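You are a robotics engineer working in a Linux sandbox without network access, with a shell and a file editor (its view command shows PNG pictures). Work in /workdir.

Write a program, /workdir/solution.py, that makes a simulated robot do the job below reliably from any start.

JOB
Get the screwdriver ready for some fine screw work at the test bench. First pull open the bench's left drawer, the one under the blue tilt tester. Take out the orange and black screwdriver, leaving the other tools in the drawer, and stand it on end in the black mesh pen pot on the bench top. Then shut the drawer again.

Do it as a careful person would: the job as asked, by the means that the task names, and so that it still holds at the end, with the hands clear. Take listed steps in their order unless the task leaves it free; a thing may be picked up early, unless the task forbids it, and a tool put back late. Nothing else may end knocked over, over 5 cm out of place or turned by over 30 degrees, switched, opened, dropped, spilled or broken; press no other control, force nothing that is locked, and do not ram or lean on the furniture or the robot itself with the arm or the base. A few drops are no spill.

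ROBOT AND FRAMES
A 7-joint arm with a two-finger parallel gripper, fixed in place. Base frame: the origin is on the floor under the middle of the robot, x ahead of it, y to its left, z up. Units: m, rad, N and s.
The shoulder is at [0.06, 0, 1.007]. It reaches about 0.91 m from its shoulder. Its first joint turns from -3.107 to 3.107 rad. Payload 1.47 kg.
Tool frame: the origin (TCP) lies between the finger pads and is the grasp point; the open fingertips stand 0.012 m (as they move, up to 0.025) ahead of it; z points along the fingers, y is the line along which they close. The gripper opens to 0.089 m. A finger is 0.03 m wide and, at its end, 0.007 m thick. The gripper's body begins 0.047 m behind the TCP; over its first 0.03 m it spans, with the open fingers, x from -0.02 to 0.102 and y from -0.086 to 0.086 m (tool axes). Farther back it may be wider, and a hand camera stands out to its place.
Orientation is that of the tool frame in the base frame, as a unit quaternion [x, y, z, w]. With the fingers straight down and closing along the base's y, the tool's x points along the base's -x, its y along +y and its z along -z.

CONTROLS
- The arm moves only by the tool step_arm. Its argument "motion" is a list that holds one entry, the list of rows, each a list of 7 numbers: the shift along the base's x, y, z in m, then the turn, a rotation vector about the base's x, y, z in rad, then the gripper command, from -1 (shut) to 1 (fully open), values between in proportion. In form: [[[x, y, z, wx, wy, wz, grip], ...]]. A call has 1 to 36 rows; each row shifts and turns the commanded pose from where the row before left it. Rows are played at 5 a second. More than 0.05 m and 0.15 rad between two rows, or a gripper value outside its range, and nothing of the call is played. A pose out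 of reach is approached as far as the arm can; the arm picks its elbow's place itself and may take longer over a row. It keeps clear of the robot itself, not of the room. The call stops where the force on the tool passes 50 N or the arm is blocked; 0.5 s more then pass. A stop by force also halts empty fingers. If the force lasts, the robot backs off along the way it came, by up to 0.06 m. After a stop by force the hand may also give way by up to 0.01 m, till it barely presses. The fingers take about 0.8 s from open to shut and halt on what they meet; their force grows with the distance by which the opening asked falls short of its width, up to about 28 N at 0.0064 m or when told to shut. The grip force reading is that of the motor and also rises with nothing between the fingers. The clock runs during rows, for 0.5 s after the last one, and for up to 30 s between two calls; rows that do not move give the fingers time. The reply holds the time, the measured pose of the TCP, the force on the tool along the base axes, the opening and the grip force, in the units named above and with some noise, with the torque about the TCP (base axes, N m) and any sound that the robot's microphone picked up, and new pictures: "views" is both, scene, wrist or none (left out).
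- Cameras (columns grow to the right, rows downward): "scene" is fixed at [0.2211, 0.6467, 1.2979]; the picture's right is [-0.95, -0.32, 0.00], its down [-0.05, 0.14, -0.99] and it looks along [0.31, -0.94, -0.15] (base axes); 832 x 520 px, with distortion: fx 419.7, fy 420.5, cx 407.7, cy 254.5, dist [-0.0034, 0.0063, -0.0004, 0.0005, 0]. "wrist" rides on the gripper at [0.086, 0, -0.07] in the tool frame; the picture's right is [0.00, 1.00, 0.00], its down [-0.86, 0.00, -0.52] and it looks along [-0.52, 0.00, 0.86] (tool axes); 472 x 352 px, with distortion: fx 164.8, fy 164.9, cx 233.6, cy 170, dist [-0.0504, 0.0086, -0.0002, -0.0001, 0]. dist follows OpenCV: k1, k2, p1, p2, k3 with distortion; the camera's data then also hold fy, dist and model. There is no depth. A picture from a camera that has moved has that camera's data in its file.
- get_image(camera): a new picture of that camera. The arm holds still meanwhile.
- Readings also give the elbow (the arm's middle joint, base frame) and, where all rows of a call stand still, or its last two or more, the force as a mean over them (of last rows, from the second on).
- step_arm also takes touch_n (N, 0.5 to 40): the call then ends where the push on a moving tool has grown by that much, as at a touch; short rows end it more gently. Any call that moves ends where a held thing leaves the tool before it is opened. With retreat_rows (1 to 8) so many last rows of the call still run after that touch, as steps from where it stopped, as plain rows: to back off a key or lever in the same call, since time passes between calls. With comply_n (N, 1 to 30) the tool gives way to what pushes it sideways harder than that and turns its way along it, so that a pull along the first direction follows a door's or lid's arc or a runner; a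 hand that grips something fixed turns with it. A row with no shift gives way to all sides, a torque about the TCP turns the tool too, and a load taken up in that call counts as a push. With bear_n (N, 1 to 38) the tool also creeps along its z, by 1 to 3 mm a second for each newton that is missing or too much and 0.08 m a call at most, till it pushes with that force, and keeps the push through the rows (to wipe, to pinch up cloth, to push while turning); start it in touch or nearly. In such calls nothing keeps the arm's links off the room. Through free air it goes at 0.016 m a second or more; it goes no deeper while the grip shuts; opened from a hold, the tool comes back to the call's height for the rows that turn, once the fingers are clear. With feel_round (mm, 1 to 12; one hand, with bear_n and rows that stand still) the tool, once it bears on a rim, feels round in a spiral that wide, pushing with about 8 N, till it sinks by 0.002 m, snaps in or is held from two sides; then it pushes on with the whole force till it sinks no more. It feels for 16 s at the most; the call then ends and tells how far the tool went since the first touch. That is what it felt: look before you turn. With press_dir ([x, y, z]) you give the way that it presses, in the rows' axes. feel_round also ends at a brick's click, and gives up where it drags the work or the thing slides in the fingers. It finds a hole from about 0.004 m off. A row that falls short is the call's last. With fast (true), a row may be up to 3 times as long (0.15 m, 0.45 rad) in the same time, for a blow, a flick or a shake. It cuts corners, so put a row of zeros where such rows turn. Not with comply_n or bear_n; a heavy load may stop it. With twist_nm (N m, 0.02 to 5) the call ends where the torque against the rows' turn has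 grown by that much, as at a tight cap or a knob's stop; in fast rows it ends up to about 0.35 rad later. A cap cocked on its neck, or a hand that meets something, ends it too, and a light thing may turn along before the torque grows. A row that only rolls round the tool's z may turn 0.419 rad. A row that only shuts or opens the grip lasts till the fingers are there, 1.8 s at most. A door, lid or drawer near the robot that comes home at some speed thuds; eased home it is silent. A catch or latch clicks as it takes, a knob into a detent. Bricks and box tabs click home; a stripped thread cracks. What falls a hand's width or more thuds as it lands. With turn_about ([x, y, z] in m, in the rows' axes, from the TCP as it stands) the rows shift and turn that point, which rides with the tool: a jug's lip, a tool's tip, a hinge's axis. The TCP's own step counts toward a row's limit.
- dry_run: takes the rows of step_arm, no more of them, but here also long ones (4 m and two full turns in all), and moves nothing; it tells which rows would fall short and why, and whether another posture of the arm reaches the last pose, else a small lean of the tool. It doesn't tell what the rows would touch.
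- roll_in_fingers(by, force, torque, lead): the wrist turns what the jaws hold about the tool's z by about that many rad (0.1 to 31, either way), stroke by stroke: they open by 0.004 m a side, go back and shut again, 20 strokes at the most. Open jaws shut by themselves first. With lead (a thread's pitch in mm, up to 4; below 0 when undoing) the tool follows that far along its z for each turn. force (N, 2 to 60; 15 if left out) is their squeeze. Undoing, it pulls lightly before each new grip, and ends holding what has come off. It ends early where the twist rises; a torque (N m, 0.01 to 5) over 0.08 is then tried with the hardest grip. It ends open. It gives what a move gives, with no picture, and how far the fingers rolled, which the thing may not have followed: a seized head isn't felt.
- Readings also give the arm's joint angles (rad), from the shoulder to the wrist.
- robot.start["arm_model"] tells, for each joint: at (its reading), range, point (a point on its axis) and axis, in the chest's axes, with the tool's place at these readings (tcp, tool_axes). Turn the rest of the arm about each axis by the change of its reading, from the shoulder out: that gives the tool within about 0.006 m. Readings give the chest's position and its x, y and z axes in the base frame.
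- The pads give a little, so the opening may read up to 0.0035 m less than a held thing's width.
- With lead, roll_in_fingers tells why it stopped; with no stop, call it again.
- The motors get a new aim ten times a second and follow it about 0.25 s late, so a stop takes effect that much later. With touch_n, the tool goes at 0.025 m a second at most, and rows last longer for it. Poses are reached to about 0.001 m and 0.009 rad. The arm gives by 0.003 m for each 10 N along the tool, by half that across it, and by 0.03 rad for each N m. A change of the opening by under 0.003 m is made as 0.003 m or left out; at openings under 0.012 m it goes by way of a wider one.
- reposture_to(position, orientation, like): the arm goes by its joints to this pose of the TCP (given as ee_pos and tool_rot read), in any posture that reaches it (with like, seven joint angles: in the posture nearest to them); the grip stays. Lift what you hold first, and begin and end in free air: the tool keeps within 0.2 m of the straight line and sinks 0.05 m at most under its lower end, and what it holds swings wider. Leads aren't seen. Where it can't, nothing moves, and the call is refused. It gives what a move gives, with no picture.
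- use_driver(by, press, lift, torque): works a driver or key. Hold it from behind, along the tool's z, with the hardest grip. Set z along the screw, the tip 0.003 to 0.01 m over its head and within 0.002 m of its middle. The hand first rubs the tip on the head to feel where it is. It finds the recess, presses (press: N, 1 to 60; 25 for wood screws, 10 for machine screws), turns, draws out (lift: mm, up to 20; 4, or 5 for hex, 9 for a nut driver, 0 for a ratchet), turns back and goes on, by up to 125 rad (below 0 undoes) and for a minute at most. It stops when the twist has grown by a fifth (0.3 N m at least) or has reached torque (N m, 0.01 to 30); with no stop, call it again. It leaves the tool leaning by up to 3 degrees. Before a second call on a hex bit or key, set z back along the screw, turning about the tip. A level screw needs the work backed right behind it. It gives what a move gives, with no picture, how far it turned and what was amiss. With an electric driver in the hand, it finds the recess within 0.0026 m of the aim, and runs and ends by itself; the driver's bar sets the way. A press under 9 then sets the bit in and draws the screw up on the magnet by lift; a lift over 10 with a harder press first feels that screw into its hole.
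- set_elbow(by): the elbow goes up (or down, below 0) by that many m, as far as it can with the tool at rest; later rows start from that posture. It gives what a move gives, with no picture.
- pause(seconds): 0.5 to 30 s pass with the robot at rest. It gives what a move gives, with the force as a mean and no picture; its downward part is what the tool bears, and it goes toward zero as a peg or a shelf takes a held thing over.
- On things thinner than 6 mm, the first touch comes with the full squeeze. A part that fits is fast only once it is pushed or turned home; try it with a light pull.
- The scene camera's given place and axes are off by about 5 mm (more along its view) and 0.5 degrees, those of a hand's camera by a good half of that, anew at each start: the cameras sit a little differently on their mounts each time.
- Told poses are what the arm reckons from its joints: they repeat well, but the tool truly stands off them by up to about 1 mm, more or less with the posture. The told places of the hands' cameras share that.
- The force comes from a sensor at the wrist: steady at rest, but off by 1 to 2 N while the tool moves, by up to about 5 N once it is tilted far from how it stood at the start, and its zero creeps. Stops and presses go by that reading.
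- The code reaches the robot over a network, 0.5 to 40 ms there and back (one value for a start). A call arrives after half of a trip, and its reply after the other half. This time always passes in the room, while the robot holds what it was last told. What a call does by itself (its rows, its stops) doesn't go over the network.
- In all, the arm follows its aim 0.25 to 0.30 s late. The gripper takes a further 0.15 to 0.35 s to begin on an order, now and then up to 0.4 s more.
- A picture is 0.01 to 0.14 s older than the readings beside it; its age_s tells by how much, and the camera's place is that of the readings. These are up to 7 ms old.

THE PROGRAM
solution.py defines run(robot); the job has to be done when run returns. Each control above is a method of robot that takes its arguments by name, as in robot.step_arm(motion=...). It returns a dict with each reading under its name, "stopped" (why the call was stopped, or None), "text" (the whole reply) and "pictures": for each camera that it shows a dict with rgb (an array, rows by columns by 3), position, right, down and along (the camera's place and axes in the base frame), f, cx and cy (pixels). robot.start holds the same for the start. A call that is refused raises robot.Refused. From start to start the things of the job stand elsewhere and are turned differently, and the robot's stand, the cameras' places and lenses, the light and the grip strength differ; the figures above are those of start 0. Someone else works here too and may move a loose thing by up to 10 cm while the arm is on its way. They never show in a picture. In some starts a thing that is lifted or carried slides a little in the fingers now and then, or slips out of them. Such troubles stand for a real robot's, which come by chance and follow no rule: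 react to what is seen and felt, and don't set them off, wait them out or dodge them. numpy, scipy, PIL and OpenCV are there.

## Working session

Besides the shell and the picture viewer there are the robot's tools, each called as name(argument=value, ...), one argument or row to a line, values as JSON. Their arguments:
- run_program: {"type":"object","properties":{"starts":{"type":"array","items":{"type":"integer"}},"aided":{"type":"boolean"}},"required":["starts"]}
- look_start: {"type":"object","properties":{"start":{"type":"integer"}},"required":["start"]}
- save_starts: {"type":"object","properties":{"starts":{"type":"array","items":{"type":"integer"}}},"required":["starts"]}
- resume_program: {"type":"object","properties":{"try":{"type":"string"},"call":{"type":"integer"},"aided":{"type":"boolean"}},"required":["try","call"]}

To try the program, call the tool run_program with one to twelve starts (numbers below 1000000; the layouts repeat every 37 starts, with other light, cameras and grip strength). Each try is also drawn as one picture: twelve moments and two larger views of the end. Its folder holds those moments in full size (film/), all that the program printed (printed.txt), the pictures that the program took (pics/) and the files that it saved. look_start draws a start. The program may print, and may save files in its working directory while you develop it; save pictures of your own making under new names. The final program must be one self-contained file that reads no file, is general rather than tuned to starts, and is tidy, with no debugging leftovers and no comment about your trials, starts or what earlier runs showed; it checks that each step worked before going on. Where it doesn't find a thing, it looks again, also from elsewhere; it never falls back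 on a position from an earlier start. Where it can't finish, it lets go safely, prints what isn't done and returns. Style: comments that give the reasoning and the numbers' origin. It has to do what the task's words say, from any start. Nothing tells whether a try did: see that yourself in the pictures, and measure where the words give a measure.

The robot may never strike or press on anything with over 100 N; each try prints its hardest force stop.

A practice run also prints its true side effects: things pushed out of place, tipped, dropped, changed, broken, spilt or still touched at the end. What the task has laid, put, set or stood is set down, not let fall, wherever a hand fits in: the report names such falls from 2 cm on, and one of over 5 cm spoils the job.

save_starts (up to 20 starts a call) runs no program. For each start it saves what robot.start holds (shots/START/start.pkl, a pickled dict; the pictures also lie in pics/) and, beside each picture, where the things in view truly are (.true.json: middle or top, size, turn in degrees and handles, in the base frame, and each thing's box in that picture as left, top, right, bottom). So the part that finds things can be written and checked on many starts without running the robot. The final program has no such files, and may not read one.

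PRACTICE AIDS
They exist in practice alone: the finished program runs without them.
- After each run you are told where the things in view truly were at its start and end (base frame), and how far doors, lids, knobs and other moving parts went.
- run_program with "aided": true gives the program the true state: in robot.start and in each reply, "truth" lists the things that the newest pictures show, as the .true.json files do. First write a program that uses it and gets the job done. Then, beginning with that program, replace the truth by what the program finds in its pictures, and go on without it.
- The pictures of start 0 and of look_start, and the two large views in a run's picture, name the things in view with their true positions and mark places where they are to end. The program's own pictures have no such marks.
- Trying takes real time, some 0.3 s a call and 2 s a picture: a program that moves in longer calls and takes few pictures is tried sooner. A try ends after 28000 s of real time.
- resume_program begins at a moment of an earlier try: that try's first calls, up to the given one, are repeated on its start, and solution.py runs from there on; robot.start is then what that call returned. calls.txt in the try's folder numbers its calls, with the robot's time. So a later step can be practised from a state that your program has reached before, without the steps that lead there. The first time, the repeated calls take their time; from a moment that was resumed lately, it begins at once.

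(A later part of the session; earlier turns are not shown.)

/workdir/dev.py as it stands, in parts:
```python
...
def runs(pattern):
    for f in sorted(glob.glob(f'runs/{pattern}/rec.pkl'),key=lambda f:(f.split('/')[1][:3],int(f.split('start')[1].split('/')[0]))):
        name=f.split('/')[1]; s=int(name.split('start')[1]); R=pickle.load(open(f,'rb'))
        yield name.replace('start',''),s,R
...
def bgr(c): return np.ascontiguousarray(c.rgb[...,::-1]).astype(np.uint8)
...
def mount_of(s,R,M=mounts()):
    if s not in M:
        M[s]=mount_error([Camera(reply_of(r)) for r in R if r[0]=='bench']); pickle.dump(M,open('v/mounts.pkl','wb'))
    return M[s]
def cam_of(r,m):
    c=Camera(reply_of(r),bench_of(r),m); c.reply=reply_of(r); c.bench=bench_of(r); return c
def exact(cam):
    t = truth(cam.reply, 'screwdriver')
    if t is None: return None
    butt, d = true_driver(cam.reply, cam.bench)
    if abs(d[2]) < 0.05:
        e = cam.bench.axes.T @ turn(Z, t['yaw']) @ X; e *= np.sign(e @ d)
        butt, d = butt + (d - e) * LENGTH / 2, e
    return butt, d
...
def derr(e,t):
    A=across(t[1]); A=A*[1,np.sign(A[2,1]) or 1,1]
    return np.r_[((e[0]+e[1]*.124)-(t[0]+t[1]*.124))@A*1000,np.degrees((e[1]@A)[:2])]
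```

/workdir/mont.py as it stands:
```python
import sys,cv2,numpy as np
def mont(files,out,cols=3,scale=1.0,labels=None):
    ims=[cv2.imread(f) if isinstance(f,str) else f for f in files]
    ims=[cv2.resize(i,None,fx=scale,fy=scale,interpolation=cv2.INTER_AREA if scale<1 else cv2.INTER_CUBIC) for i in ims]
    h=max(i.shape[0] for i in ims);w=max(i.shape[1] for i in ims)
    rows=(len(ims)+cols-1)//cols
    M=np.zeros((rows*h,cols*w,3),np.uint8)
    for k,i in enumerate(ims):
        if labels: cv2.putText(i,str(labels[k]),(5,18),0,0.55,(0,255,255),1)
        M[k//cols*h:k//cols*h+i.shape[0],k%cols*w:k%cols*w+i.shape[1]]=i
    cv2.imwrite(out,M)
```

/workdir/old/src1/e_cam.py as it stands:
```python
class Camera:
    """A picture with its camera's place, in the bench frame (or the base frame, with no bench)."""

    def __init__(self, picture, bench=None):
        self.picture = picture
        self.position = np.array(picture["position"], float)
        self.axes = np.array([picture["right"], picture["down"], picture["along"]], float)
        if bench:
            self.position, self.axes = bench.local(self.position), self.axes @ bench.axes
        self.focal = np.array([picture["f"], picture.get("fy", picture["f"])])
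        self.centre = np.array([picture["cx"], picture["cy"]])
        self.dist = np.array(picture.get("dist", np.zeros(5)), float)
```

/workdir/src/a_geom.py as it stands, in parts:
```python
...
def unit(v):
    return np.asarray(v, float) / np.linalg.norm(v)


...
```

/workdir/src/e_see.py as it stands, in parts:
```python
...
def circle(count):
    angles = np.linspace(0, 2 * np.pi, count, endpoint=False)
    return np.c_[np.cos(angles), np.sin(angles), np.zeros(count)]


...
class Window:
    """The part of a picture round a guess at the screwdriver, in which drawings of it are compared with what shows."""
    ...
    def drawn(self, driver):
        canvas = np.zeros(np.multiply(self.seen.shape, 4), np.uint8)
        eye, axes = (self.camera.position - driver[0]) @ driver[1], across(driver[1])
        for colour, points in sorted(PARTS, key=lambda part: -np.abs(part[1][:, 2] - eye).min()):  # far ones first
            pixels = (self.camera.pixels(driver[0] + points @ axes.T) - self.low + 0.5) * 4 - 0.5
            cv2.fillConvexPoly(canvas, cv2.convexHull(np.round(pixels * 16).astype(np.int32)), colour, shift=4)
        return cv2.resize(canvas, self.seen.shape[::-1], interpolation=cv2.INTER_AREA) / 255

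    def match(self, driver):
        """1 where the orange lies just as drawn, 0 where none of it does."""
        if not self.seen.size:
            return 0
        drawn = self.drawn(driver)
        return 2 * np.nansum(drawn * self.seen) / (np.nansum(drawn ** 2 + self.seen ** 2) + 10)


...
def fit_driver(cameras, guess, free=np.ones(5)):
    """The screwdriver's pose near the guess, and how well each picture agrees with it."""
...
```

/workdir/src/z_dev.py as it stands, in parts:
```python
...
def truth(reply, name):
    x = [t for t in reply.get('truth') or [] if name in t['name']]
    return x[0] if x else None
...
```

View /workdir/v/m.png

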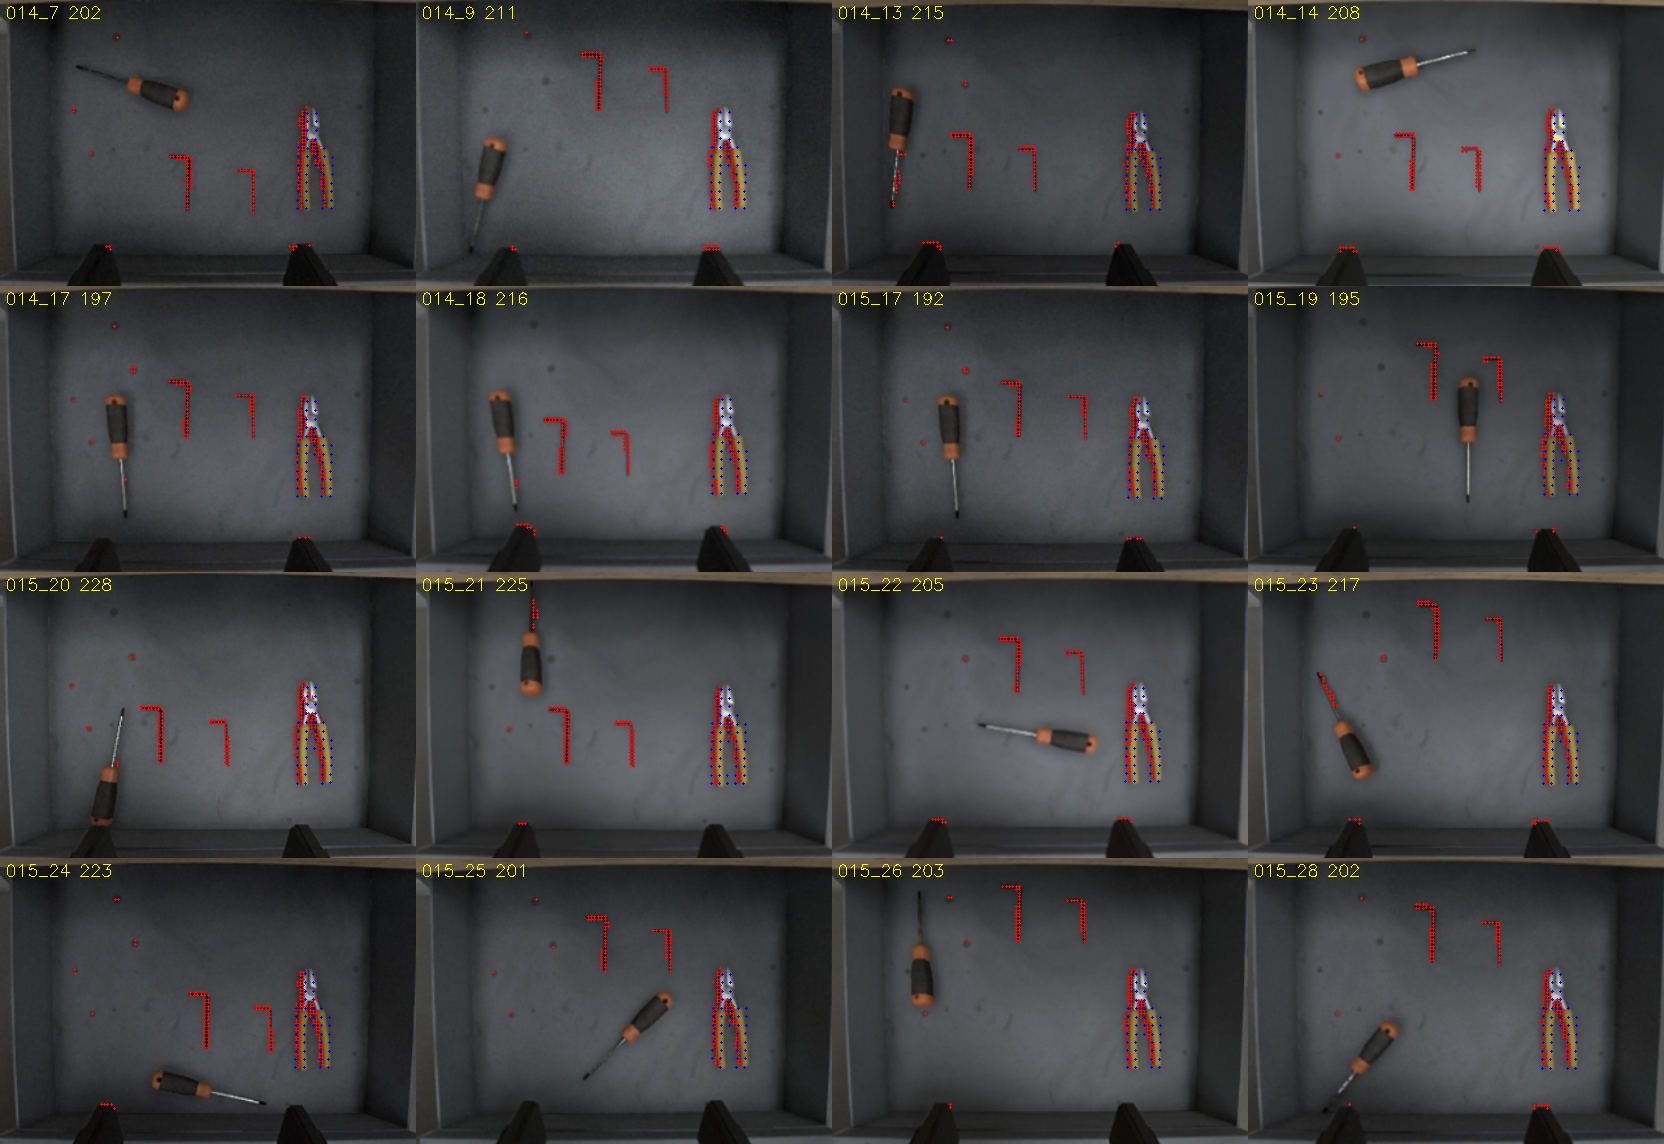

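```bash
cd /workdir; cat > t19.py <<'E'
from dev import *
L=[];N=[]
for name,s,R in runs('014_start17'):
    m=mount_of(s,R)
    for i in (4,5,14,15,16):
        c=cam_of(R[i],m); t=exact(c); print(truth(c.reply,'screwdriver'))
        e,_=fit_driver([c],t); w=Window(c,t)
        for q in (t,e):
            im=np.dstack([np.nan_to_num(w.seen)*0,w.drawn(q),np.nan_to_num(w.seen)]); k=420/im.shape[0]
            im=cv2.resize((im*255).astype(np.uint8),None,fx=k,fy=k,interpolation=cv2.INTER_NEAREST)
            x=im.shape[1]//2; L.append(im[:,max(0,x-110):x+110].copy());N.append('%d %.2f %.3f'%(i,w.match(q),q[1][2]))
        im=bgr(c)[w.low[1]:w.low[1]+w.seen.shape[0],w.low[0]:w.low[0]+w.seen.shape[1]]; im=cv2.resize(im,None,fx=k,fy=k,interpolation=cv2.INTER_CUBIC)
        L.append(im[:,max(0,x-110):x+110].copy());N.append('')
mont(L[:12],'v/m.png',6,1,N)
E
python3 t19.py
```

```text
{'name': 'cross screwdriver', 'centre': [0.601, -0.12, 0.762], 'size': [0.204, 0.034, 0.031], 'yaw': 138.0, 'tilt': 0, 'foot_top_z': [0.747, 0.778], 'handles': [[0.643, -0.158, 0.762]]}
{'name': 'cross screwdriver', 'centre': [0.601, -0.12, 0.762], 'size': [0.204, 0.034, 0.031], 'yaw': 138.0, 'tilt': 0, 'foot_top_z': [0.747, 0.778], 'handles': [[0.643, -0.158, 0.762]]}
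{'name': 'cross screwdriver', 'centre': [0.563, -0.096, 0.755], 'size': [0.204, 0.034, 0.031], 'yaw': 133.0, 'tilt': 157, 'foot_top_z': [0.723, 0.787], 'handles': [[0.602, -0.136, 0.762]]}
{'name': 'cross screwdriver', 'centre': [0.563, -0.096, 0.755], 'size': [0.204, 0.034, 0.031], 'yaw': 133.0, 'tilt': 157, 'foot_top_z': [0.723, 0.787], 'handles': [[0.602, -0.136, 0.762]]}
{'name': 'cross screwdriver', 'centre': [0.563, -0.096, 0.755], 'size': [0.204, 0.034, 0.031], 'yaw': 134.0, 'tilt': 157, 'foot_top_z': [0.723, 0.787], 'handles': [[0.602, -0.136, 0.762]]}
```

View /workdir/v/m.png

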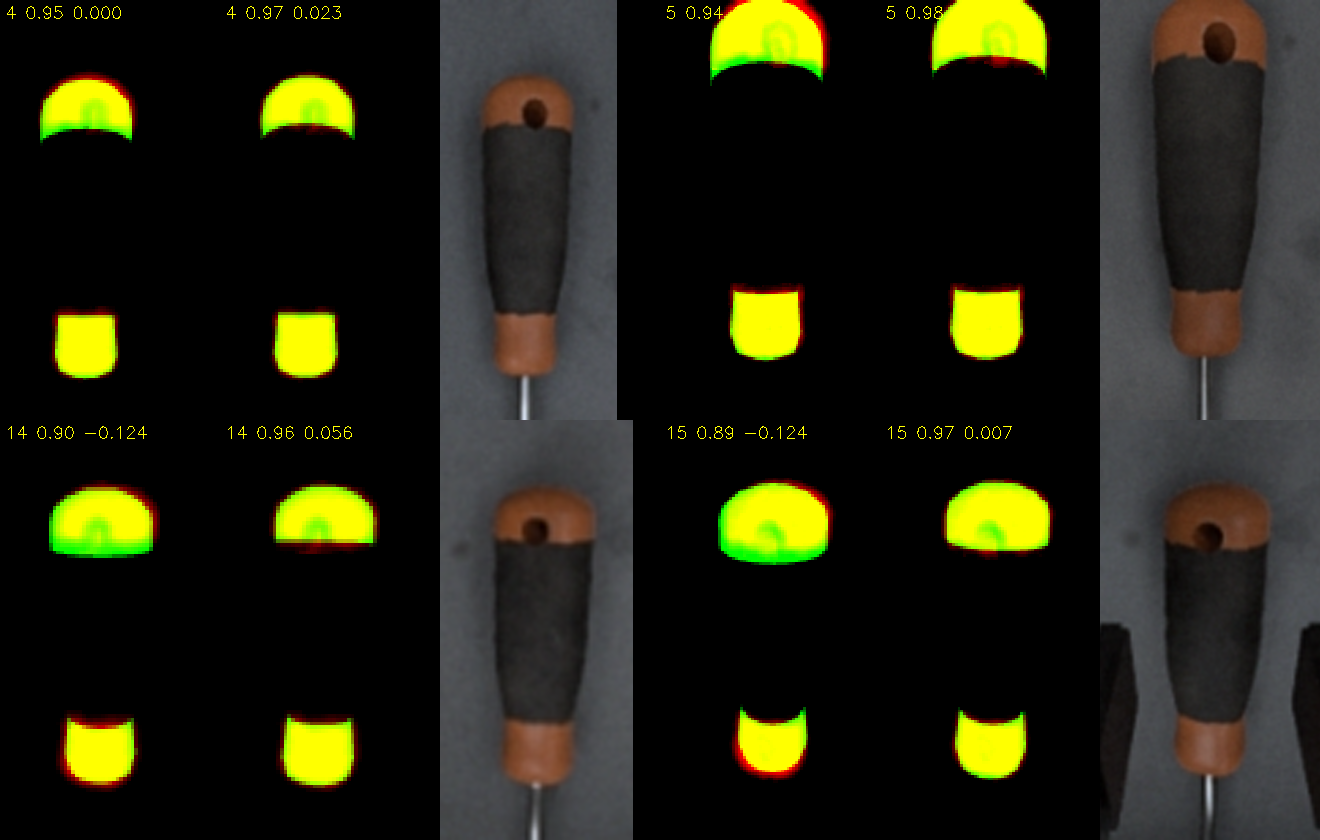

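```bash
cd /workdir; cat > t17.py <<'E'
from dev import *
import dev
def parts(p):
    s0,s1,r1,s2,r2,r3,s3=p[:7]
    P=[(255,[(s0,r1*.37),(s0+.002,r1*.675),(s0+.006,r1*.93),(s0+.010,r1),(s1,r1)]),(0,[(s1,r1),(0.05,0.016),(0.064,0.0148),(s2,r2)]),(255,[(s2,r2),(s3-.0085,r3),(s3-.0025,r3*.86),(s3,.005)])]
    dev.PARTS[:]=[(c,np.vstack([circle(20)*r+Z*s for s,r in pr])) for c,pr in P]
def real(t,p):
    d=unit(t[1]*[1,1,0]); return np.r_[t[0][:2],p[7]], unit(d+Z*(p[8]-p[7])/.09)
W=[]
for name,s,R in runs('01[045]_*'):
    m=mount_of(s,R)
    for r in R[:16]:
        if r[0] in('find','pre','drawer','drawer2'):
            c=cam_of(r,m); t=exact(c)
            if t and abs(t[1][2])<.03:
                w=Window(c,t)
                if w.match(t)>.7: W.append([w,t,r[0]])
print(len(W))
p=np.array([0,.016,.0163,.077,.012,.0128,.102,.764,.759])
def sc(p):
    parts(p); return np.mean([w.match(real(t,p)) for w,t,_ in W])
for it in range(5):
    for j in range(9):
        o=np.linspace(-.001,.001,3); v=[sc(p+np.eye(9)[j]*x) for x in o]; c=np.polyfit(o,v,2); p[j]+=1.4*np.clip(-c[1]/2/c[0],-.001,.001) if c[0]<0 else o[np.argmax(v)]
    print(p*1000,sc(p))
parts(p)
for lab in ('find','pre'):
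    E=[derr(fit_driver([w.camera],real(t,p))[0],real(t,p)) for w,t,l in W if l==lab]; print(lab,np.median(E,0),np.std(E,0))
E
python3 t17.py
```

```text
150
[ -1.045  16.192  15.813  75.808  11.035  12.873 101.23  764.148 759.356] 0.9238629485738143
[ -0.949  16.163  15.976  76.326  11.119  13.094 101.342 763.587 758.837] 0.924176278909319
[ -1.059  16.086  16.07   76.135  11.213  13.055 101.462 763.879 758.808] 0.9242454641560987
[ -0.861  16.104  16.058  76.185  11.177  13.041 101.436 763.917 758.915] 0.9242841183281352
[ -0.933  16.119  15.996  76.155  11.17   13.028 101.422 763.872 758.897] 0.9242297253756635
find [ 0.013  1.528  0.019 -0.238  1.161] [1.607 1.83  1.335 0.798 1.33 ]
pre [-0.444  0.084 -0.022 -0.356  0.008] [1.401 1.225 1.139 0.632 0.97 ]
```

```bash
cd /workdir; ls; wc -l src/*; cat src/a_geom.py src/z_dev.py src/b_arm.py
```

```text
__pycache__
base.py
cam.py
dev.py
kin.py
lab.py
mk_aided.sh
mont.py
old
pics
recmont.py
runs
shots
solution.py
src
start0
t1.py
t10.py
t11.py
t12.py
t13.py
t14.py
t15.py
t16.py
t17.py
t18.py
t19.py
t2.py
t3.py
t4.py
t5.py
t6.py
t7.py
t8.py
t9.py
tab.py
v
   73 src/a_geom.py
   90 src/b_arm.py
   57 src/c_room.py
  159 src/d_move.py
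  107 src/e_cam.py
  241 src/e_see.py
  142 src/f_plan.py
  170 src/g_job_aided.py
  267 src/h_job.py
   36 src/i_aided.py
    7 src/x1.py
   39 src/x2.py
   79 src/x3.py
   25 src/z_dev.py
 1492 total
from collections import namedtuple
from functools import cached_property
from itertools import combinations, permutations, product

import cv2
import numpy as np
from scipy.ndimage import map_coordinates
from scipy.optimize import minimize
from scipy.spatial.transform import Rotation

X, Y, Z = np.eye(3)
OPEN = 0.0888  # the gripper's full opening


def unit(v):
    return np.asarray(v, float) / np.linalg.norm(v)


def turn(axis, degrees):
    return Rotation.from_rotvec(unit(axis) * np.radians(degrees)).as_matrix()


def rotvec(R):
    return Rotation.from_matrix(R).as_rotvec()


def tool_axes(fingers, camera_side):
    """The orientation with z along `fingers` and x as near as can be to `camera_side`."""
    z = unit(fingers)
    x = unit(camera_side - z * (camera_side @ z))
    return np.column_stack([x, np.cross(z, x), z])


def between(a, b, shift=0.025, angle=0.1):
    """Even steps of a straight move from pose a (left out) to pose b."""
    d, w = b[0] - a[0], rotvec(b[1] @ a[1].T)
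    n = int(max(1, np.ceil(np.linalg.norm(d) / shift), np.ceil(np.linalg.norm(w) / angle)))
    return [(a[0] + d * k / n, Rotation.from_rotvec(w * k / n).as_matrix() @ a[1]) for k in range(1, n + 1)]


def along(poses, **steps):
    return [poses[0]] + [s for a, b in zip(poses, poses[1:]) for s in between(a, b, **steps)]


def beads(a, b, r0, r1=None, n=2):
    """Spheres (x, y, z, radius) in a row."""
    return np.linspace([*a, r0], [*b, r0 if r1 is None else r1], n)


def fingertip(width):
    """How far the tips stand ahead of the TCP: they swing on 0.055 m links, 0.012 open to 0.025 shut."""
    return np.sqrt(0.055 ** 2 - (width / 2 - 0.009) ** 2) - 0.030


def hand_spheres(width):
    """The gripper and its camera at an opening, in the tool frame."""
    tip, y = fingertip(width), width / 2
    parts = []
    for side in (-1, 1):
        for x in (-0.011, 0, 0.011):
            parts.append(beads((x, side * (y + 0.004), tip - 0.004), (x, side * (y + 0.006), tip - 0.035),
                               0.004, 0.006, 5))
        for x in (-0.006, 0.006):
            parts.append(beads((x, side * (y + 0.012), tip - 0.043), (x, side * (y + 0.028), tip - 0.063),
                               0.010, 0.013, 3))
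            parts.append(beads((x, side * (y + 0.028), tip - 0.075), (x, side * 0.042, -0.09), 0.013))
        parts.append(beads((0, side * 0.02, -0.085), (0, side * 0.012, -0.135), 0.036, 0.04, 3))
        parts.append(beads((0, side * 0.012, -0.066), (0, side * 0.034, -0.066), 0.021))
        parts.append(beads((0.087, side * 0.006, -0.073), (0.089, side * 0.006, -0.083), 0.018))
    parts.append(beads((0.075, 0, -0.088), (0.045, 0, -0.11), 0.012, n=3))
    parts.append(beads((-0.04, 0, -0.105), (-0.04, 0, -0.125), 0.022))
    parts.append(beads((0, 0, -0.17), (0, 0, -0.25), 0.055, 0.046, 4))
    return np.vstack(parts)
import pickle, sys
np.set_printoptions(precision=3, suppress=True, linewidth=250)
REC = []
def log(*a):
    with open('log.txt', 'a') as f: print(*a, file=f)
def truth(reply, name):
    x = [t for t in reply.get('truth') or [] if name in t['name']]
    return x[0] if x else None
def true_driver(reply, bench):
    t = truth(reply, 'screwdriver')
    if t is None: return None
    c, h = bench.local(np.array(t['centre'])), bench.local(np.array(t['handles'][0]))
    d = unit(c - h)
    return c - d * LENGTH / 2, d
def true_pot(reply, bench):
    t = truth(reply, 'pot')
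    return t and bench.local(np.array(t['centre']))[:2]
def record(m, cam, label):
    cam.reply, cam.bench = m.reply, m.bench
    REC.append((label, cam.picture, m.reply.get('truth'), m.bench.place if m.bench else None, m.bench.opened if m.bench else 0, m.measured, m.width))
    if m.bench and m.reply.get('truth'):
        d = true_driver(m.reply, m.bench); P, R = m.pose
        log('SNAP', len(REC) - 1, label, 't', m.reply['t'], 'drv', *(d or ()), 'inhand', *(((d[0] - P) @ R, d[1] @ R) if d and m.asked_width == 0 else ()), 'pot', true_pot(m.reply, m.bench))
    else:
        log('SNAP', len(REC) - 1, label, 't', m.reply['t'])
class Arm:
    """Kinematics for whole batches of postures (rows of seven joint angles)."""

    def __init__(self, start):
        model, chest = start["arm_model"], np.array(start["chest position"])
        self.at, self.range = np.array(model["at"]), np.array(model["range"])
        self.points = np.array(model["point"]) + chest
        self.axes = np.array([unit(a) for a in model["axis"]])
        self.tcp = np.array(model["tcp"]) + chest
        self.tool = Rotation.from_quat(start["tool_rot"]).as_matrix()
        self.shoulder = self.points[1]
        self.cross = [np.cross(a, np.eye(3)).T for a in self.axes]

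    def forward(self, Q):
        """TCP, orientation, and each joint's point and axis."""
        R, t = np.tile(np.eye(3), (len(Q), 1, 1)), np.zeros((len(Q), 3))
        points, axes = [], []
        for i, K in enumerate(self.cross):
            points.append(R @ self.points[i] + t)
            axes.append(R @ self.axes[i])
            angle = (Q[:, i] - self.at[i])[:, None, None]
            R = R @ (np.eye(3) + np.sin(angle) * K + (1 - np.cos(angle)) * (K @ K))
            t = points[-1] - R @ self.points[i]
        return R @ self.tcp + t, R @ self.tool, np.stack(points, 1), np.stack(axes, 1)

    def towards(self, Q, pose, damping=1e-6):
        """One step of least joint motion to the pose; also the error that it sets out to remove."""
        p, R, points, axes = self.forward(Q)
        J = np.concatenate([np.cross(axes, p[:, None] - points), axes], 2)
        error = np.hstack([pose[0] - p, rotvec(pose[1] @ R.transpose(0, 2, 1))])
        step = J @ np.linalg.solve(J.transpose(0, 2, 1) @ J + damping * np.eye(6), error[..., None])
        return step[..., 0], np.linalg.norm(error, axis=1)

    def postures(self, pose, seeds=150):
        """Many different postures that reach the pose."""
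        Q = np.random.default_rng(0).uniform(*self.range.T, (seeds, 7))
        for _ in range(30):
            step, error = self.towards(Q, pose, 1e-4)
            Q = Q + step / np.maximum(1, np.abs(step).max(1, keepdims=True) / 0.6)
            Q = (Q + np.pi) % (2 * np.pi) - np.pi
        return Q[(error < 1e-3) & (self.joint_room(Q) > 0.1)]

    def follow(self, Q, poses):
        """The postures along a path. step_arm takes the least joint motion, so they can be foretold."""
        trail, strain = [], np.zeros(len(Q))
        for pose in poses:
            before = Q
            for _ in range(2):
                step, error = self.towards(Q, pose)
                Q = Q + np.clip(step, -0.5, 0.5)
            strain = np.maximum(strain, np.abs(Q - before).max(1) + 10 * error)
            trail.append(Q)
        return np.stack(trail, 1), strain

    def joint_room(self, Q):
        return np.minimum(Q - self.range[:, 0], self.range[:, 1] - Q).min(-1)

    def link_spheres(self, Q):
        """Centres and radii of spheres round upper arm, elbow, forearm and wrist."""
        _, _, P, A = self.forward(Q)
        shoulder, elbow, wrist = P[:, 1], P[:, 3], P[:, 4]
        balls = [(shoulder + A[:, 1] * 0.085, 0.06), (shoulder + A[:, 2] * 0.11 + A[:, 1] * 0.085, 0.06),
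                 (shoulder + A[:, 2] * 0.12, 0.06), (shoulder + A[:, 2] * 0.21, 0.055),
                 (elbow, 0.06), (elbow - A[:, 3] * 0.09, 0.06),
                 (wrist - A[:, 4] * 0.29 - A[:, 3] * 0.085, 0.06), (wrist - A[:, 4] * 0.25 - A[:, 3] * 0.02, 0.055),
                 (wrist - A[:, 4] * 0.17, 0.05), (wrist - A[:, 4] * 0.09 + A[:, 5] * 0.03, 0.055),
                 (wrist + A[:, 5] * 0.045, 0.05), (wrist - A[:, 5] * 0.02, 0.05)]
        return np.stack([c for c, _ in balls], 1), np.array([r for _, r in balls])

    def own_gap(self, links, radii, hand, hand_radii):
        """Least gap of forearm and hand to the upper arm and to the stand (column, plate, camera mast)."""
        far = np.concatenate([links[:, 8:], hand], 1)
        far_radii = np.r_[radii[8:], hand_radii]
        upper = np.linalg.norm(far[:, :, None] - links[:, None, :4], axis=-1) - far_radii[:, None] - radii[:4]
        sx, sy, sz = self.shoulder
        plate = sz - 0.267
        stand = np.array([[sx, sy, 0, sx, sy, sz + 0.01, 0.065], [-0.14, -0.135, 0, 0.155, 0.215, plate, 0],
                          [-0.11, 0.175, 0, -0.11, 0.175, 1.7, 0.04], [-0.11, 0.175, 1.55, -0.05, 0.175, 1.7, 0.1]])
        return np.minimum.reduce([upper.min((1, 2)), gap(far, far_radii, stand),
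                                  gap(links[:, 3:8], radii[3:8], stand[1:])])


def gap(centres, radii, blocks):
    """Least gap between spheres (last but one axis) and blocks: rows of low corner, high corner, rounding."""
    least = np.full(centres.shape[:-2], np.inf)
    for block in blocks:
        out = np.maximum(block[:3] - centres, centres - block[3:6])
        distance = np.linalg.norm(np.maximum(out, 0), axis=-1) + np.minimum(out.max(-1), 0)
        least = np.minimum(least, (distance - radii).min(-1) - block[6])
    return least
```

```bash
cd /workdir; cat src/c_room.py src/d_move.py src/e_cam.py
```

```text
# Bench frame: origin on the floor under the shut drawer's handle, x to the right along the bench,
# y into the bench, z up. The furniture's own measures were triangulated from hand camera pictures.
TOP, EDGE, LEFT_END = 0.900, -0.020, -0.392  # the top's height, front edge and left end
TOP_UNDERSIDE = 0.868
TESTER, TESTER_FRONT = (-0.335, 0.104), 0.055 # the blue tilt tester's two ends and its front
BAR = 0.798                                  # the handle bar's height; it is 0.012 thick
PANEL_FACE, PANEL_BACK, PANEL_TOP = 0.038, 0.057, 0.858
FLOOR, SIDE, SIDE_TOP = 0.747, 0.278, 0.832  # the drawer's floor, and its side walls' inner face and top
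TRAVEL = 0.415
POT_RADIUS, POT_HEIGHT, POT_FLOOR = 0.040, 0.098, 0.004
LENGTH, HANDLE, HANDLE_RADIUS = 0.204, 0.103, 0.0165  # the screwdriver
LYING = 0.015                                # the height of its axis when it lies level


class Bench:
    """Where the bench stands, how far its drawer is out, and what the arm has to keep clear of."""

    def __init__(self, x, y, degrees):
        self.place = np.array([x, y, degrees], float)
        self.origin, self.axes = np.array([x, y, 0.0]), turn(Z, degrees)
        self.opened = 0.0
        self.pot = None
        self.tools = np.zeros((0, 4))  # spheres over the other tools in the drawer

    def to_base(self, pose):
        return self.origin + self.axes @ pose[0], self.axes @ pose[1]

    def local(self, points):
        return (points - self.origin) @ self.axes

    def in_drawer(self, point):
        return abs(point[0]) < SIDE and PANEL_BACK - self.opened < point[1] < 0.1 and FLOOR - 0.01 < point[2] < PANEL_TOP

    def blocks(self, opened=None, floor=True, pot=True):
        out = self.opened if opened is None else opened
        rows = [[LEFT_END, EDGE, TOP_UNDERSIDE, 2, 1, TOP, 0], [-0.37, PANEL_FACE, 0, 2, 1, TOP, 0],
                [0.45, -0.01, 0.78, 2, 1, 0.81, 0], [-3, 0.7, 0, 3, 1, 3, 0],   # other handles, wall
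                [-0.34, 0.05, TOP, 0.11, 1, 0.95, 0], [0.2, 0.05, TOP, 2, 1, 0.96, 0],  # instruments
                [-0.33, 0.08, TOP, 2, 1, 0.99, 0], [-0.33, 0.17, TOP, 2, 1, 1.08, 0]]
        rows += [[-0.29, PANEL_FACE - out, 0.73, 0.29, PANEL_BACK - out, PANEL_TOP, 0],
                 [-0.065, -out, BAR, 0.065, PANEL_FACE - out, BAR, 0.007],
                 [-0.3, PANEL_FACE - out, 0.73, -SIDE, 1, SIDE_TOP, 0],
                 [SIDE, PANEL_FACE - out, 0.73, 0.3, 1, SIDE_TOP, 0]]
        if floor:
            rows.append([-0.29, PANEL_FACE - out, 0.73, 0.29, 1, FLOOR, 0])
        if pot and self.pot is not None:
            rows.append([*(self.pot - 0.03), TOP, *(self.pot + 0.03), TOP + POT_HEIGHT - 0.01, 0.012])
        return np.array(rows, float)


def sweep(poses, spheres):
    """The centres of spheres that ride with the tool, at each of the poses."""
    return np.array([p + spheres[:, :3] @ R.T for p, R in poses])


def path_gap(poses, spheres, blocks):
    return gap(sweep(along(poses), spheres), spheres[:, 3], blocks).min()
class Trouble(Exception):
    """A step did not work."""


STILL = [0.0] * 6


class Mover:
    """Moves the arm. Poses are (position, orientation matrix) in the bench frame."""

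    def __init__(self, robot):
        self.robot, self.arm = robot, Arm(robot.start)
        self.bench = None
        self.asked_width = OPEN
        self.load = np.zeros((0, 4))  # spheres round what is held, in the tool frame
        self.body = np.array([s for s in hand_spheres(0.05) if s[3] > 0.012])
        self.note(robot.start, resync=True)

    def note(self, reply, resync=False):
        self.reply = reply
        self.q = np.array(reply["joint angles"])
        self.measured = np.array(reply["ee_pos"]), Rotation.from_quat(reply["tool_rot"]).as_matrix()
        if resync or reply["stopped"]:
            self.commanded = self.measured
        return reply

    def to_base(self, pose):
        return self.bench.to_base(pose) if self.bench else pose

    @property
    def pose(self):
        return self.bench.local(self.measured[0]), self.bench.axes.T @ self.measured[1]

    @property
    def width(self):
        return self.reply["width"]

    def play(self, rows, **options):
        grip = float(np.clip(2 * self.asked_width / OPEN - 1, -1, 1))
        for first in range(0, len(rows), 36):
            part = [[*map(float, row), grip] for row in rows[first:first + 36]]
            reply = self.robot.step_arm(motion=[part], **options)
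            self.note(reply)
            if reply["stopped"]:
                break
        return reply["stopped"]

    def move(self, *poses, speed=0.15, **options):
        """Straight moves through the poses; returns why the arm stopped early, if it did."""
        path = along([self.commanded] + [self.to_base(p) for p in poses], shift=speed / 5, angle=0.12)
        self.commanded = path[-1]
        return self.play([np.r_[b[0] - a[0], rotvec(b[1] @ a[1].T)] for a, b in zip(path, path[1:])], **options)

    def reach(self, *poses, **options):
        """A move that has to get to its end."""
        stopped = self.move(*poses, **options)
        if stopped or np.linalg.norm(self.measured[0] - self.commanded[0]) > 0.008:
            self.commanded = self.measured
            raise Trouble(f"the hand did not get there ({stopped or 'out of reach'})")

    def grip(self, width):
        self.asked_width = width
        self.play([STILL] * 3)

    def look(self, label=''):
        """A hand camera picture with the arm at rest, as pictures lag behind the readings."""
        self.play([STILL] * 2, views="wrist")
        camera = Camera(self.reply["pictures"]["wrist"], self.bench)
        record(self, camera, label)  # DEV
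        return camera

    def ease(self, trail, blocks, hand=None):
        """How comfortable rows of postures are at their worst: 1 is ample, below 0 will not do."""
        count, steps, _ = trail.shape
        Q = trail.reshape(-1, 7)
        p, R, _, _ = self.arm.forward(Q)
        links, radii = self.arm.link_spheres(Q)
        body = p[:, None] + self.body[:, :3] @ R.transpose(0, 2, 1)
        # The spheres are up to 0.02 m too big where the arm folds, and up to 0.02 m too small elsewhere.
        marks = [(self.arm.joint_room(Q) - 0.03) / 0.25,
                 (self.arm.own_gap(links, radii, body, self.body[:, 3]) + 0.015) / 0.05]
        if self.bench:
            marks.append((gap(self.bench.local(links), radii, blocks) - 0.02) / 0.04)
            if hand is not None:
                centres = self.bench.local(p[:, None] + hand[:, :3] @ R.transpose(0, 2, 1))
                marks.append((gap(centres, hand[:, 3], blocks) - 0.008) / 0.015)
        else:
            marks.append((p[:, 2] - 1.12) / 0.05)  # nothing is known of the room: stay above all furniture
        return np.minimum.reduce(marks).reshape(count, steps).min(1)

    def rate(self, Q, poses, blocks):
        """The ease of a path of straight moves when begun in each of the postures Q."""
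        trail, strain = self.arm.follow(Q, along([self.to_base(p) for p in poses]))
        # Near a singular posture the joints race, and the arm may come out on another branch.
        return np.minimum(self.ease(trail, blocks), (0.4 - strain) / 0.15)

    def route(self, goal, blocks):
        """Postures through which the joints can run straight to the goal, or None."""
        hand = np.vstack([hand_spheres(self.asked_width), self.load])

        def ease(starts, ends):
            share = np.linspace(0, 1, 24)[1:, None]
            return self.ease(starts[:, None] * (1 - share) + ends[:, None] * share, blocks, hand)

        here = self.q[None]
        needed = min(0.3, self.ease(here[None], blocks, hand)[0] - 0.05)
        if ease(here, goal[None])[0] > needed:
            return [goal]
        spread = np.linspace(0.2, 1.0, 120)[:, None] * np.random.default_rng(1).normal(size=(120, 7))
        vias = (self.q + goal) / 2 + spread
        vias = vias[self.ease(vias[:, None], blocks, hand) > 0.5]
        if len(vias):
            fine = np.minimum(ease(np.tile(here, (len(vias), 1)), vias), ease(vias, np.tile(goal, (len(vias), 1))))
            if fine.max() > needed:
                return [vias[np.argmax(fine > needed)], goal]
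        return None

    def swing(self, postures):
        """Goes by the joints, in pieces short enough that the tool keeps to the way that was checked."""
        for goal in postures:
            pieces = int(np.ceil(np.abs(goal - self.q).max() - 0.02))
            for q in np.linspace(self.q, goal, pieces + 1)[1:]:
                p, R, _, _ = self.arm.forward(q[None])
                self.note(self.robot.reposture_to(position=p[0].tolist(), like=q.tolist(),
                                                  orientation=Rotation.from_matrix(R[0]).as_quat().tolist()))
                self.commanded = self.measured
                if np.abs(self.q - q).max() > 0.1 or self.reply['stopped']: log('   swing off', q, self.q - q, self.reply['stopped'])  # DEV
                if self.reply["stopped"]:
                    raise Trouble(f"the arm was stopped ({self.reply['stopped']})")

    def begin(self, options, blocks=None, reluctance=0.25):
        """Of the (cost, poses) options, goes to the start of the best in a posture that lasts; returns its index."""
        around = self.bench.blocks() if self.bench else None
        blocks = around if blocks is None else blocks
        found = []
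        for index, (cost, poses) in sorted(enumerate(options), key=lambda o: o[1][0]):
            if found and cost > sorted(f[0] for f in found)[:4][-1]:
                break
            first = self.to_base(poses[0])
            near, strain = self.arm.follow(self.q[None], between(self.measured, first))
            Q = np.vstack([near[strain < 1, -1], self.arm.postures(first)])
            if len(Q):
                ease = self.rate(Q, poses, blocks)
                total = cost + 3 * (1 - np.minimum(ease, 1)) + reluctance * np.linalg.norm(Q - self.q, axis=1)
                found += [(total[k], index, Q[k]) for k in np.argsort(total)[:6] if ease[k] > 0.25]
        for total, index, q in sorted(found, key=lambda f: f[0])[:16]:
            way = self.route(q, around)
            try:
                if way:
                    self.swing(way)
                    # The arm may settle with its elbow elsewhere than asked, so the path is rated afresh.
                    ease = self.rate(self.q[None], options[index][1], blocks)[0]
                    log('begin', index, len(options), 'cost %.2f total %.2f ease %.2f' % (options[index][0], total, ease), q, len(way), self.reply['t'])  # DEV
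                    if ease > 0.1:
                        return index
            except self.robot.Refused as e:
                log('refused', e)  # DEV
                continue
        return None
class Camera:
    """A hand camera picture with its camera's place, in the bench frame (or the base frame, with no bench)."""

    def __init__(self, reply, bench=None, mount=np.zeros(3)):
        picture = reply["pictures"]["wrist"]
        rgb = np.asarray(picture["rgb"], np.float32)
        # The gripper's grey body fills the bottom of every picture, and serves as a grey card.
        grey = np.median(rgb[-12:, rgb.shape[1] * 2 // 5:rgb.shape[1] * 3 // 5], axis=(0, 1)) + 1
        self.rgb = rgb * grey.mean() / grey
        self.axes = np.array([picture["right"], picture["down"], picture["along"]], float)
        self.position = picture["position"] + mount @ self.axes
        self.tool = np.array(reply["ee_pos"]), Rotation.from_quat(reply["tool_rot"]).as_matrix()
        if bench:
            self.position, self.axes = bench.local(self.position), self.axes @ bench.axes
            self.tool = bench.local(self.tool[0]), bench.axes.T @ self.tool[1]
        self.focal = np.array([picture["f"], picture.get("fy", picture["f"])])
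        self.centre = np.array([picture["cx"], picture["cy"]])
        self.dist = np.array(picture.get("dist", np.zeros(5)), float)
        self.width = reply["width"]

    def pixels(self, points):
        """Where the points show; those behind the camera land far outside the picture."""
        local = (points - self.position) @ self.axes.T
        depth = np.maximum(local[..., 2], 1e-6)
        x, y = local[..., 0] / depth, local[..., 1] / depth
        k1, k2, p1, p2, k3 = self.dist
        r2 = np.minimum(x * x + y * y, 5)  # past the picture's corners the polynomial no longer holds
        scale = 1 + r2 * (k1 + r2 * (k2 + r2 * k3)) + 2 * p1 * y + 2 * p2 * x
        return np.clip(np.stack([x * scale + p2 * r2, y * scale + p1 * r2], -1) * self.focal + self.centre, -3e3, 3e3)

    def rays(self, pixels):
        flat = ((np.asarray(pixels, float) - self.centre) / self.focal).reshape(-1, 1, 2)
        ideal = cv2.undistortPoints(flat, np.eye(3), self.dist).reshape(-1, 2)
        rays = np.c_[ideal, np.ones(len(ideal))] @ self.axes
        return rays / np.linalg.norm(rays, axis=1, keepdims=True)

    def on_level(self, pixels, height):
        rays = self.rays(pixels)
        return self.position + rays * ((height - self.position[2]) / np.minimum(rays[:, 2], -1e-3))[:, None]

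    def sample(self, image, points):
        return values(image, self.pixels(points))

    def beside(self, image, lines, reach):
        """The image's values `reach` pixels to the left and to the right of lines (rows of points)."""
        pixels = self.pixels(lines)
        left = np.gradient(pixels, axis=-2)[..., ::-1] * [1, -1]
        left *= reach / (np.linalg.norm(left, axis=-1, keepdims=True) + 1e-9)
        return values(image, pixels + left), values(image, pixels - left)

    def step_across(self, image, lines, reach):
        return np.nan_to_num(np.subtract(*self.beside(image, lines, reach)))

    @cached_property
    def light(self):
        return np.log(self.rgb.mean(2) + 10)

    @cached_property
    def hidden(self):
        """NaN where the hand is in the way, else 0."""
        mask = np.zeros(self.rgb.shape[:2], np.uint8)
        fingers = np.array([s for s in hand_spheres(self.width) if abs(s[0]) < 0.012 and s[2] > -0.07])
        centres = sweep([self.tool], fingers)[0]
        sizes = self.focal[0] * fingers[:, 3] / ((centres - self.position) @ self.axes[2])
        for (u, v), size in zip(self.pixels(centres), sizes):
            cv2.circle(mask, (int(u), int(v)), int(size + 3), 1, -1)
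        mask[len(mask) * 5 // 6:] = 1
        return np.where(mask, np.nan, 0)

    @cached_property
    def warmth(self):
        """Red against blue: the wooden top has 0.13, grey things 0.02, the tester's blue -0.16."""
        r, g, b = cv2.GaussianBlur(self.rgb, (0, 0), 0.8).transpose(2, 0, 1)
        return (r - b) / (r + g + b + 10) + self.hidden

    @cached_property
    def orange(self):
        """The share of each pixel that is orange. Red against green is 0.2 and more for it, and 0.08 for wood."""
        r, g, b = cv2.GaussianBlur(self.rgb, (0, 0), 0.6).transpose(2, 0, 1)
        sure = ((r - g) / (r + g + 10) > 0.15) & ((g - b) / (g + b + 10) > 0.06)
        full = cv2.dilate(((r - g) * sure).astype(np.float32), np.ones((5, 5)))
        return np.clip((r - g) / np.maximum(full, 1) * 1.25 - 0.125, 0, 1) * (full > 8) + self.hidden

    @cached_property
    def orange_rays(self):
        mask = cv2.morphologyEx((self.orange > 0.5).astype(np.uint8), cv2.MORPH_CLOSE, np.ones((3, 3)))
        _, _, stats, middles = cv2.connectedComponentsWithStats(mask)
        spots = middles[1:][stats[1:, cv2.CC_STAT_AREA] > 12]
        return self.rays(spots) if len(spots) else []


def values(image, pixels):
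    return map_coordinates(image, [pixels[..., 1], pixels[..., 0]], order=1, cval=np.nan)


def polyline(corners, step):
    parts = [np.linspace(a, b, max(2, int(np.linalg.norm(np.subtract(b, a)) / step)), endpoint=False)
             for a, b in zip(corners, corners[1:])]
    return np.vstack(parts)


def climb(score, start, steps):
    """The nearest peak of a score."""
    simplex = np.vstack([np.zeros(len(steps)), np.eye(len(steps))])
    best = minimize(lambda k: -score(start + k * steps), simplex[0], method="Nelder-Mead",
                    options={"initial_simplex": simplex, "xatol": 0.02, "fatol": np.inf})
    return start + best.x * steps, -best.fun
```

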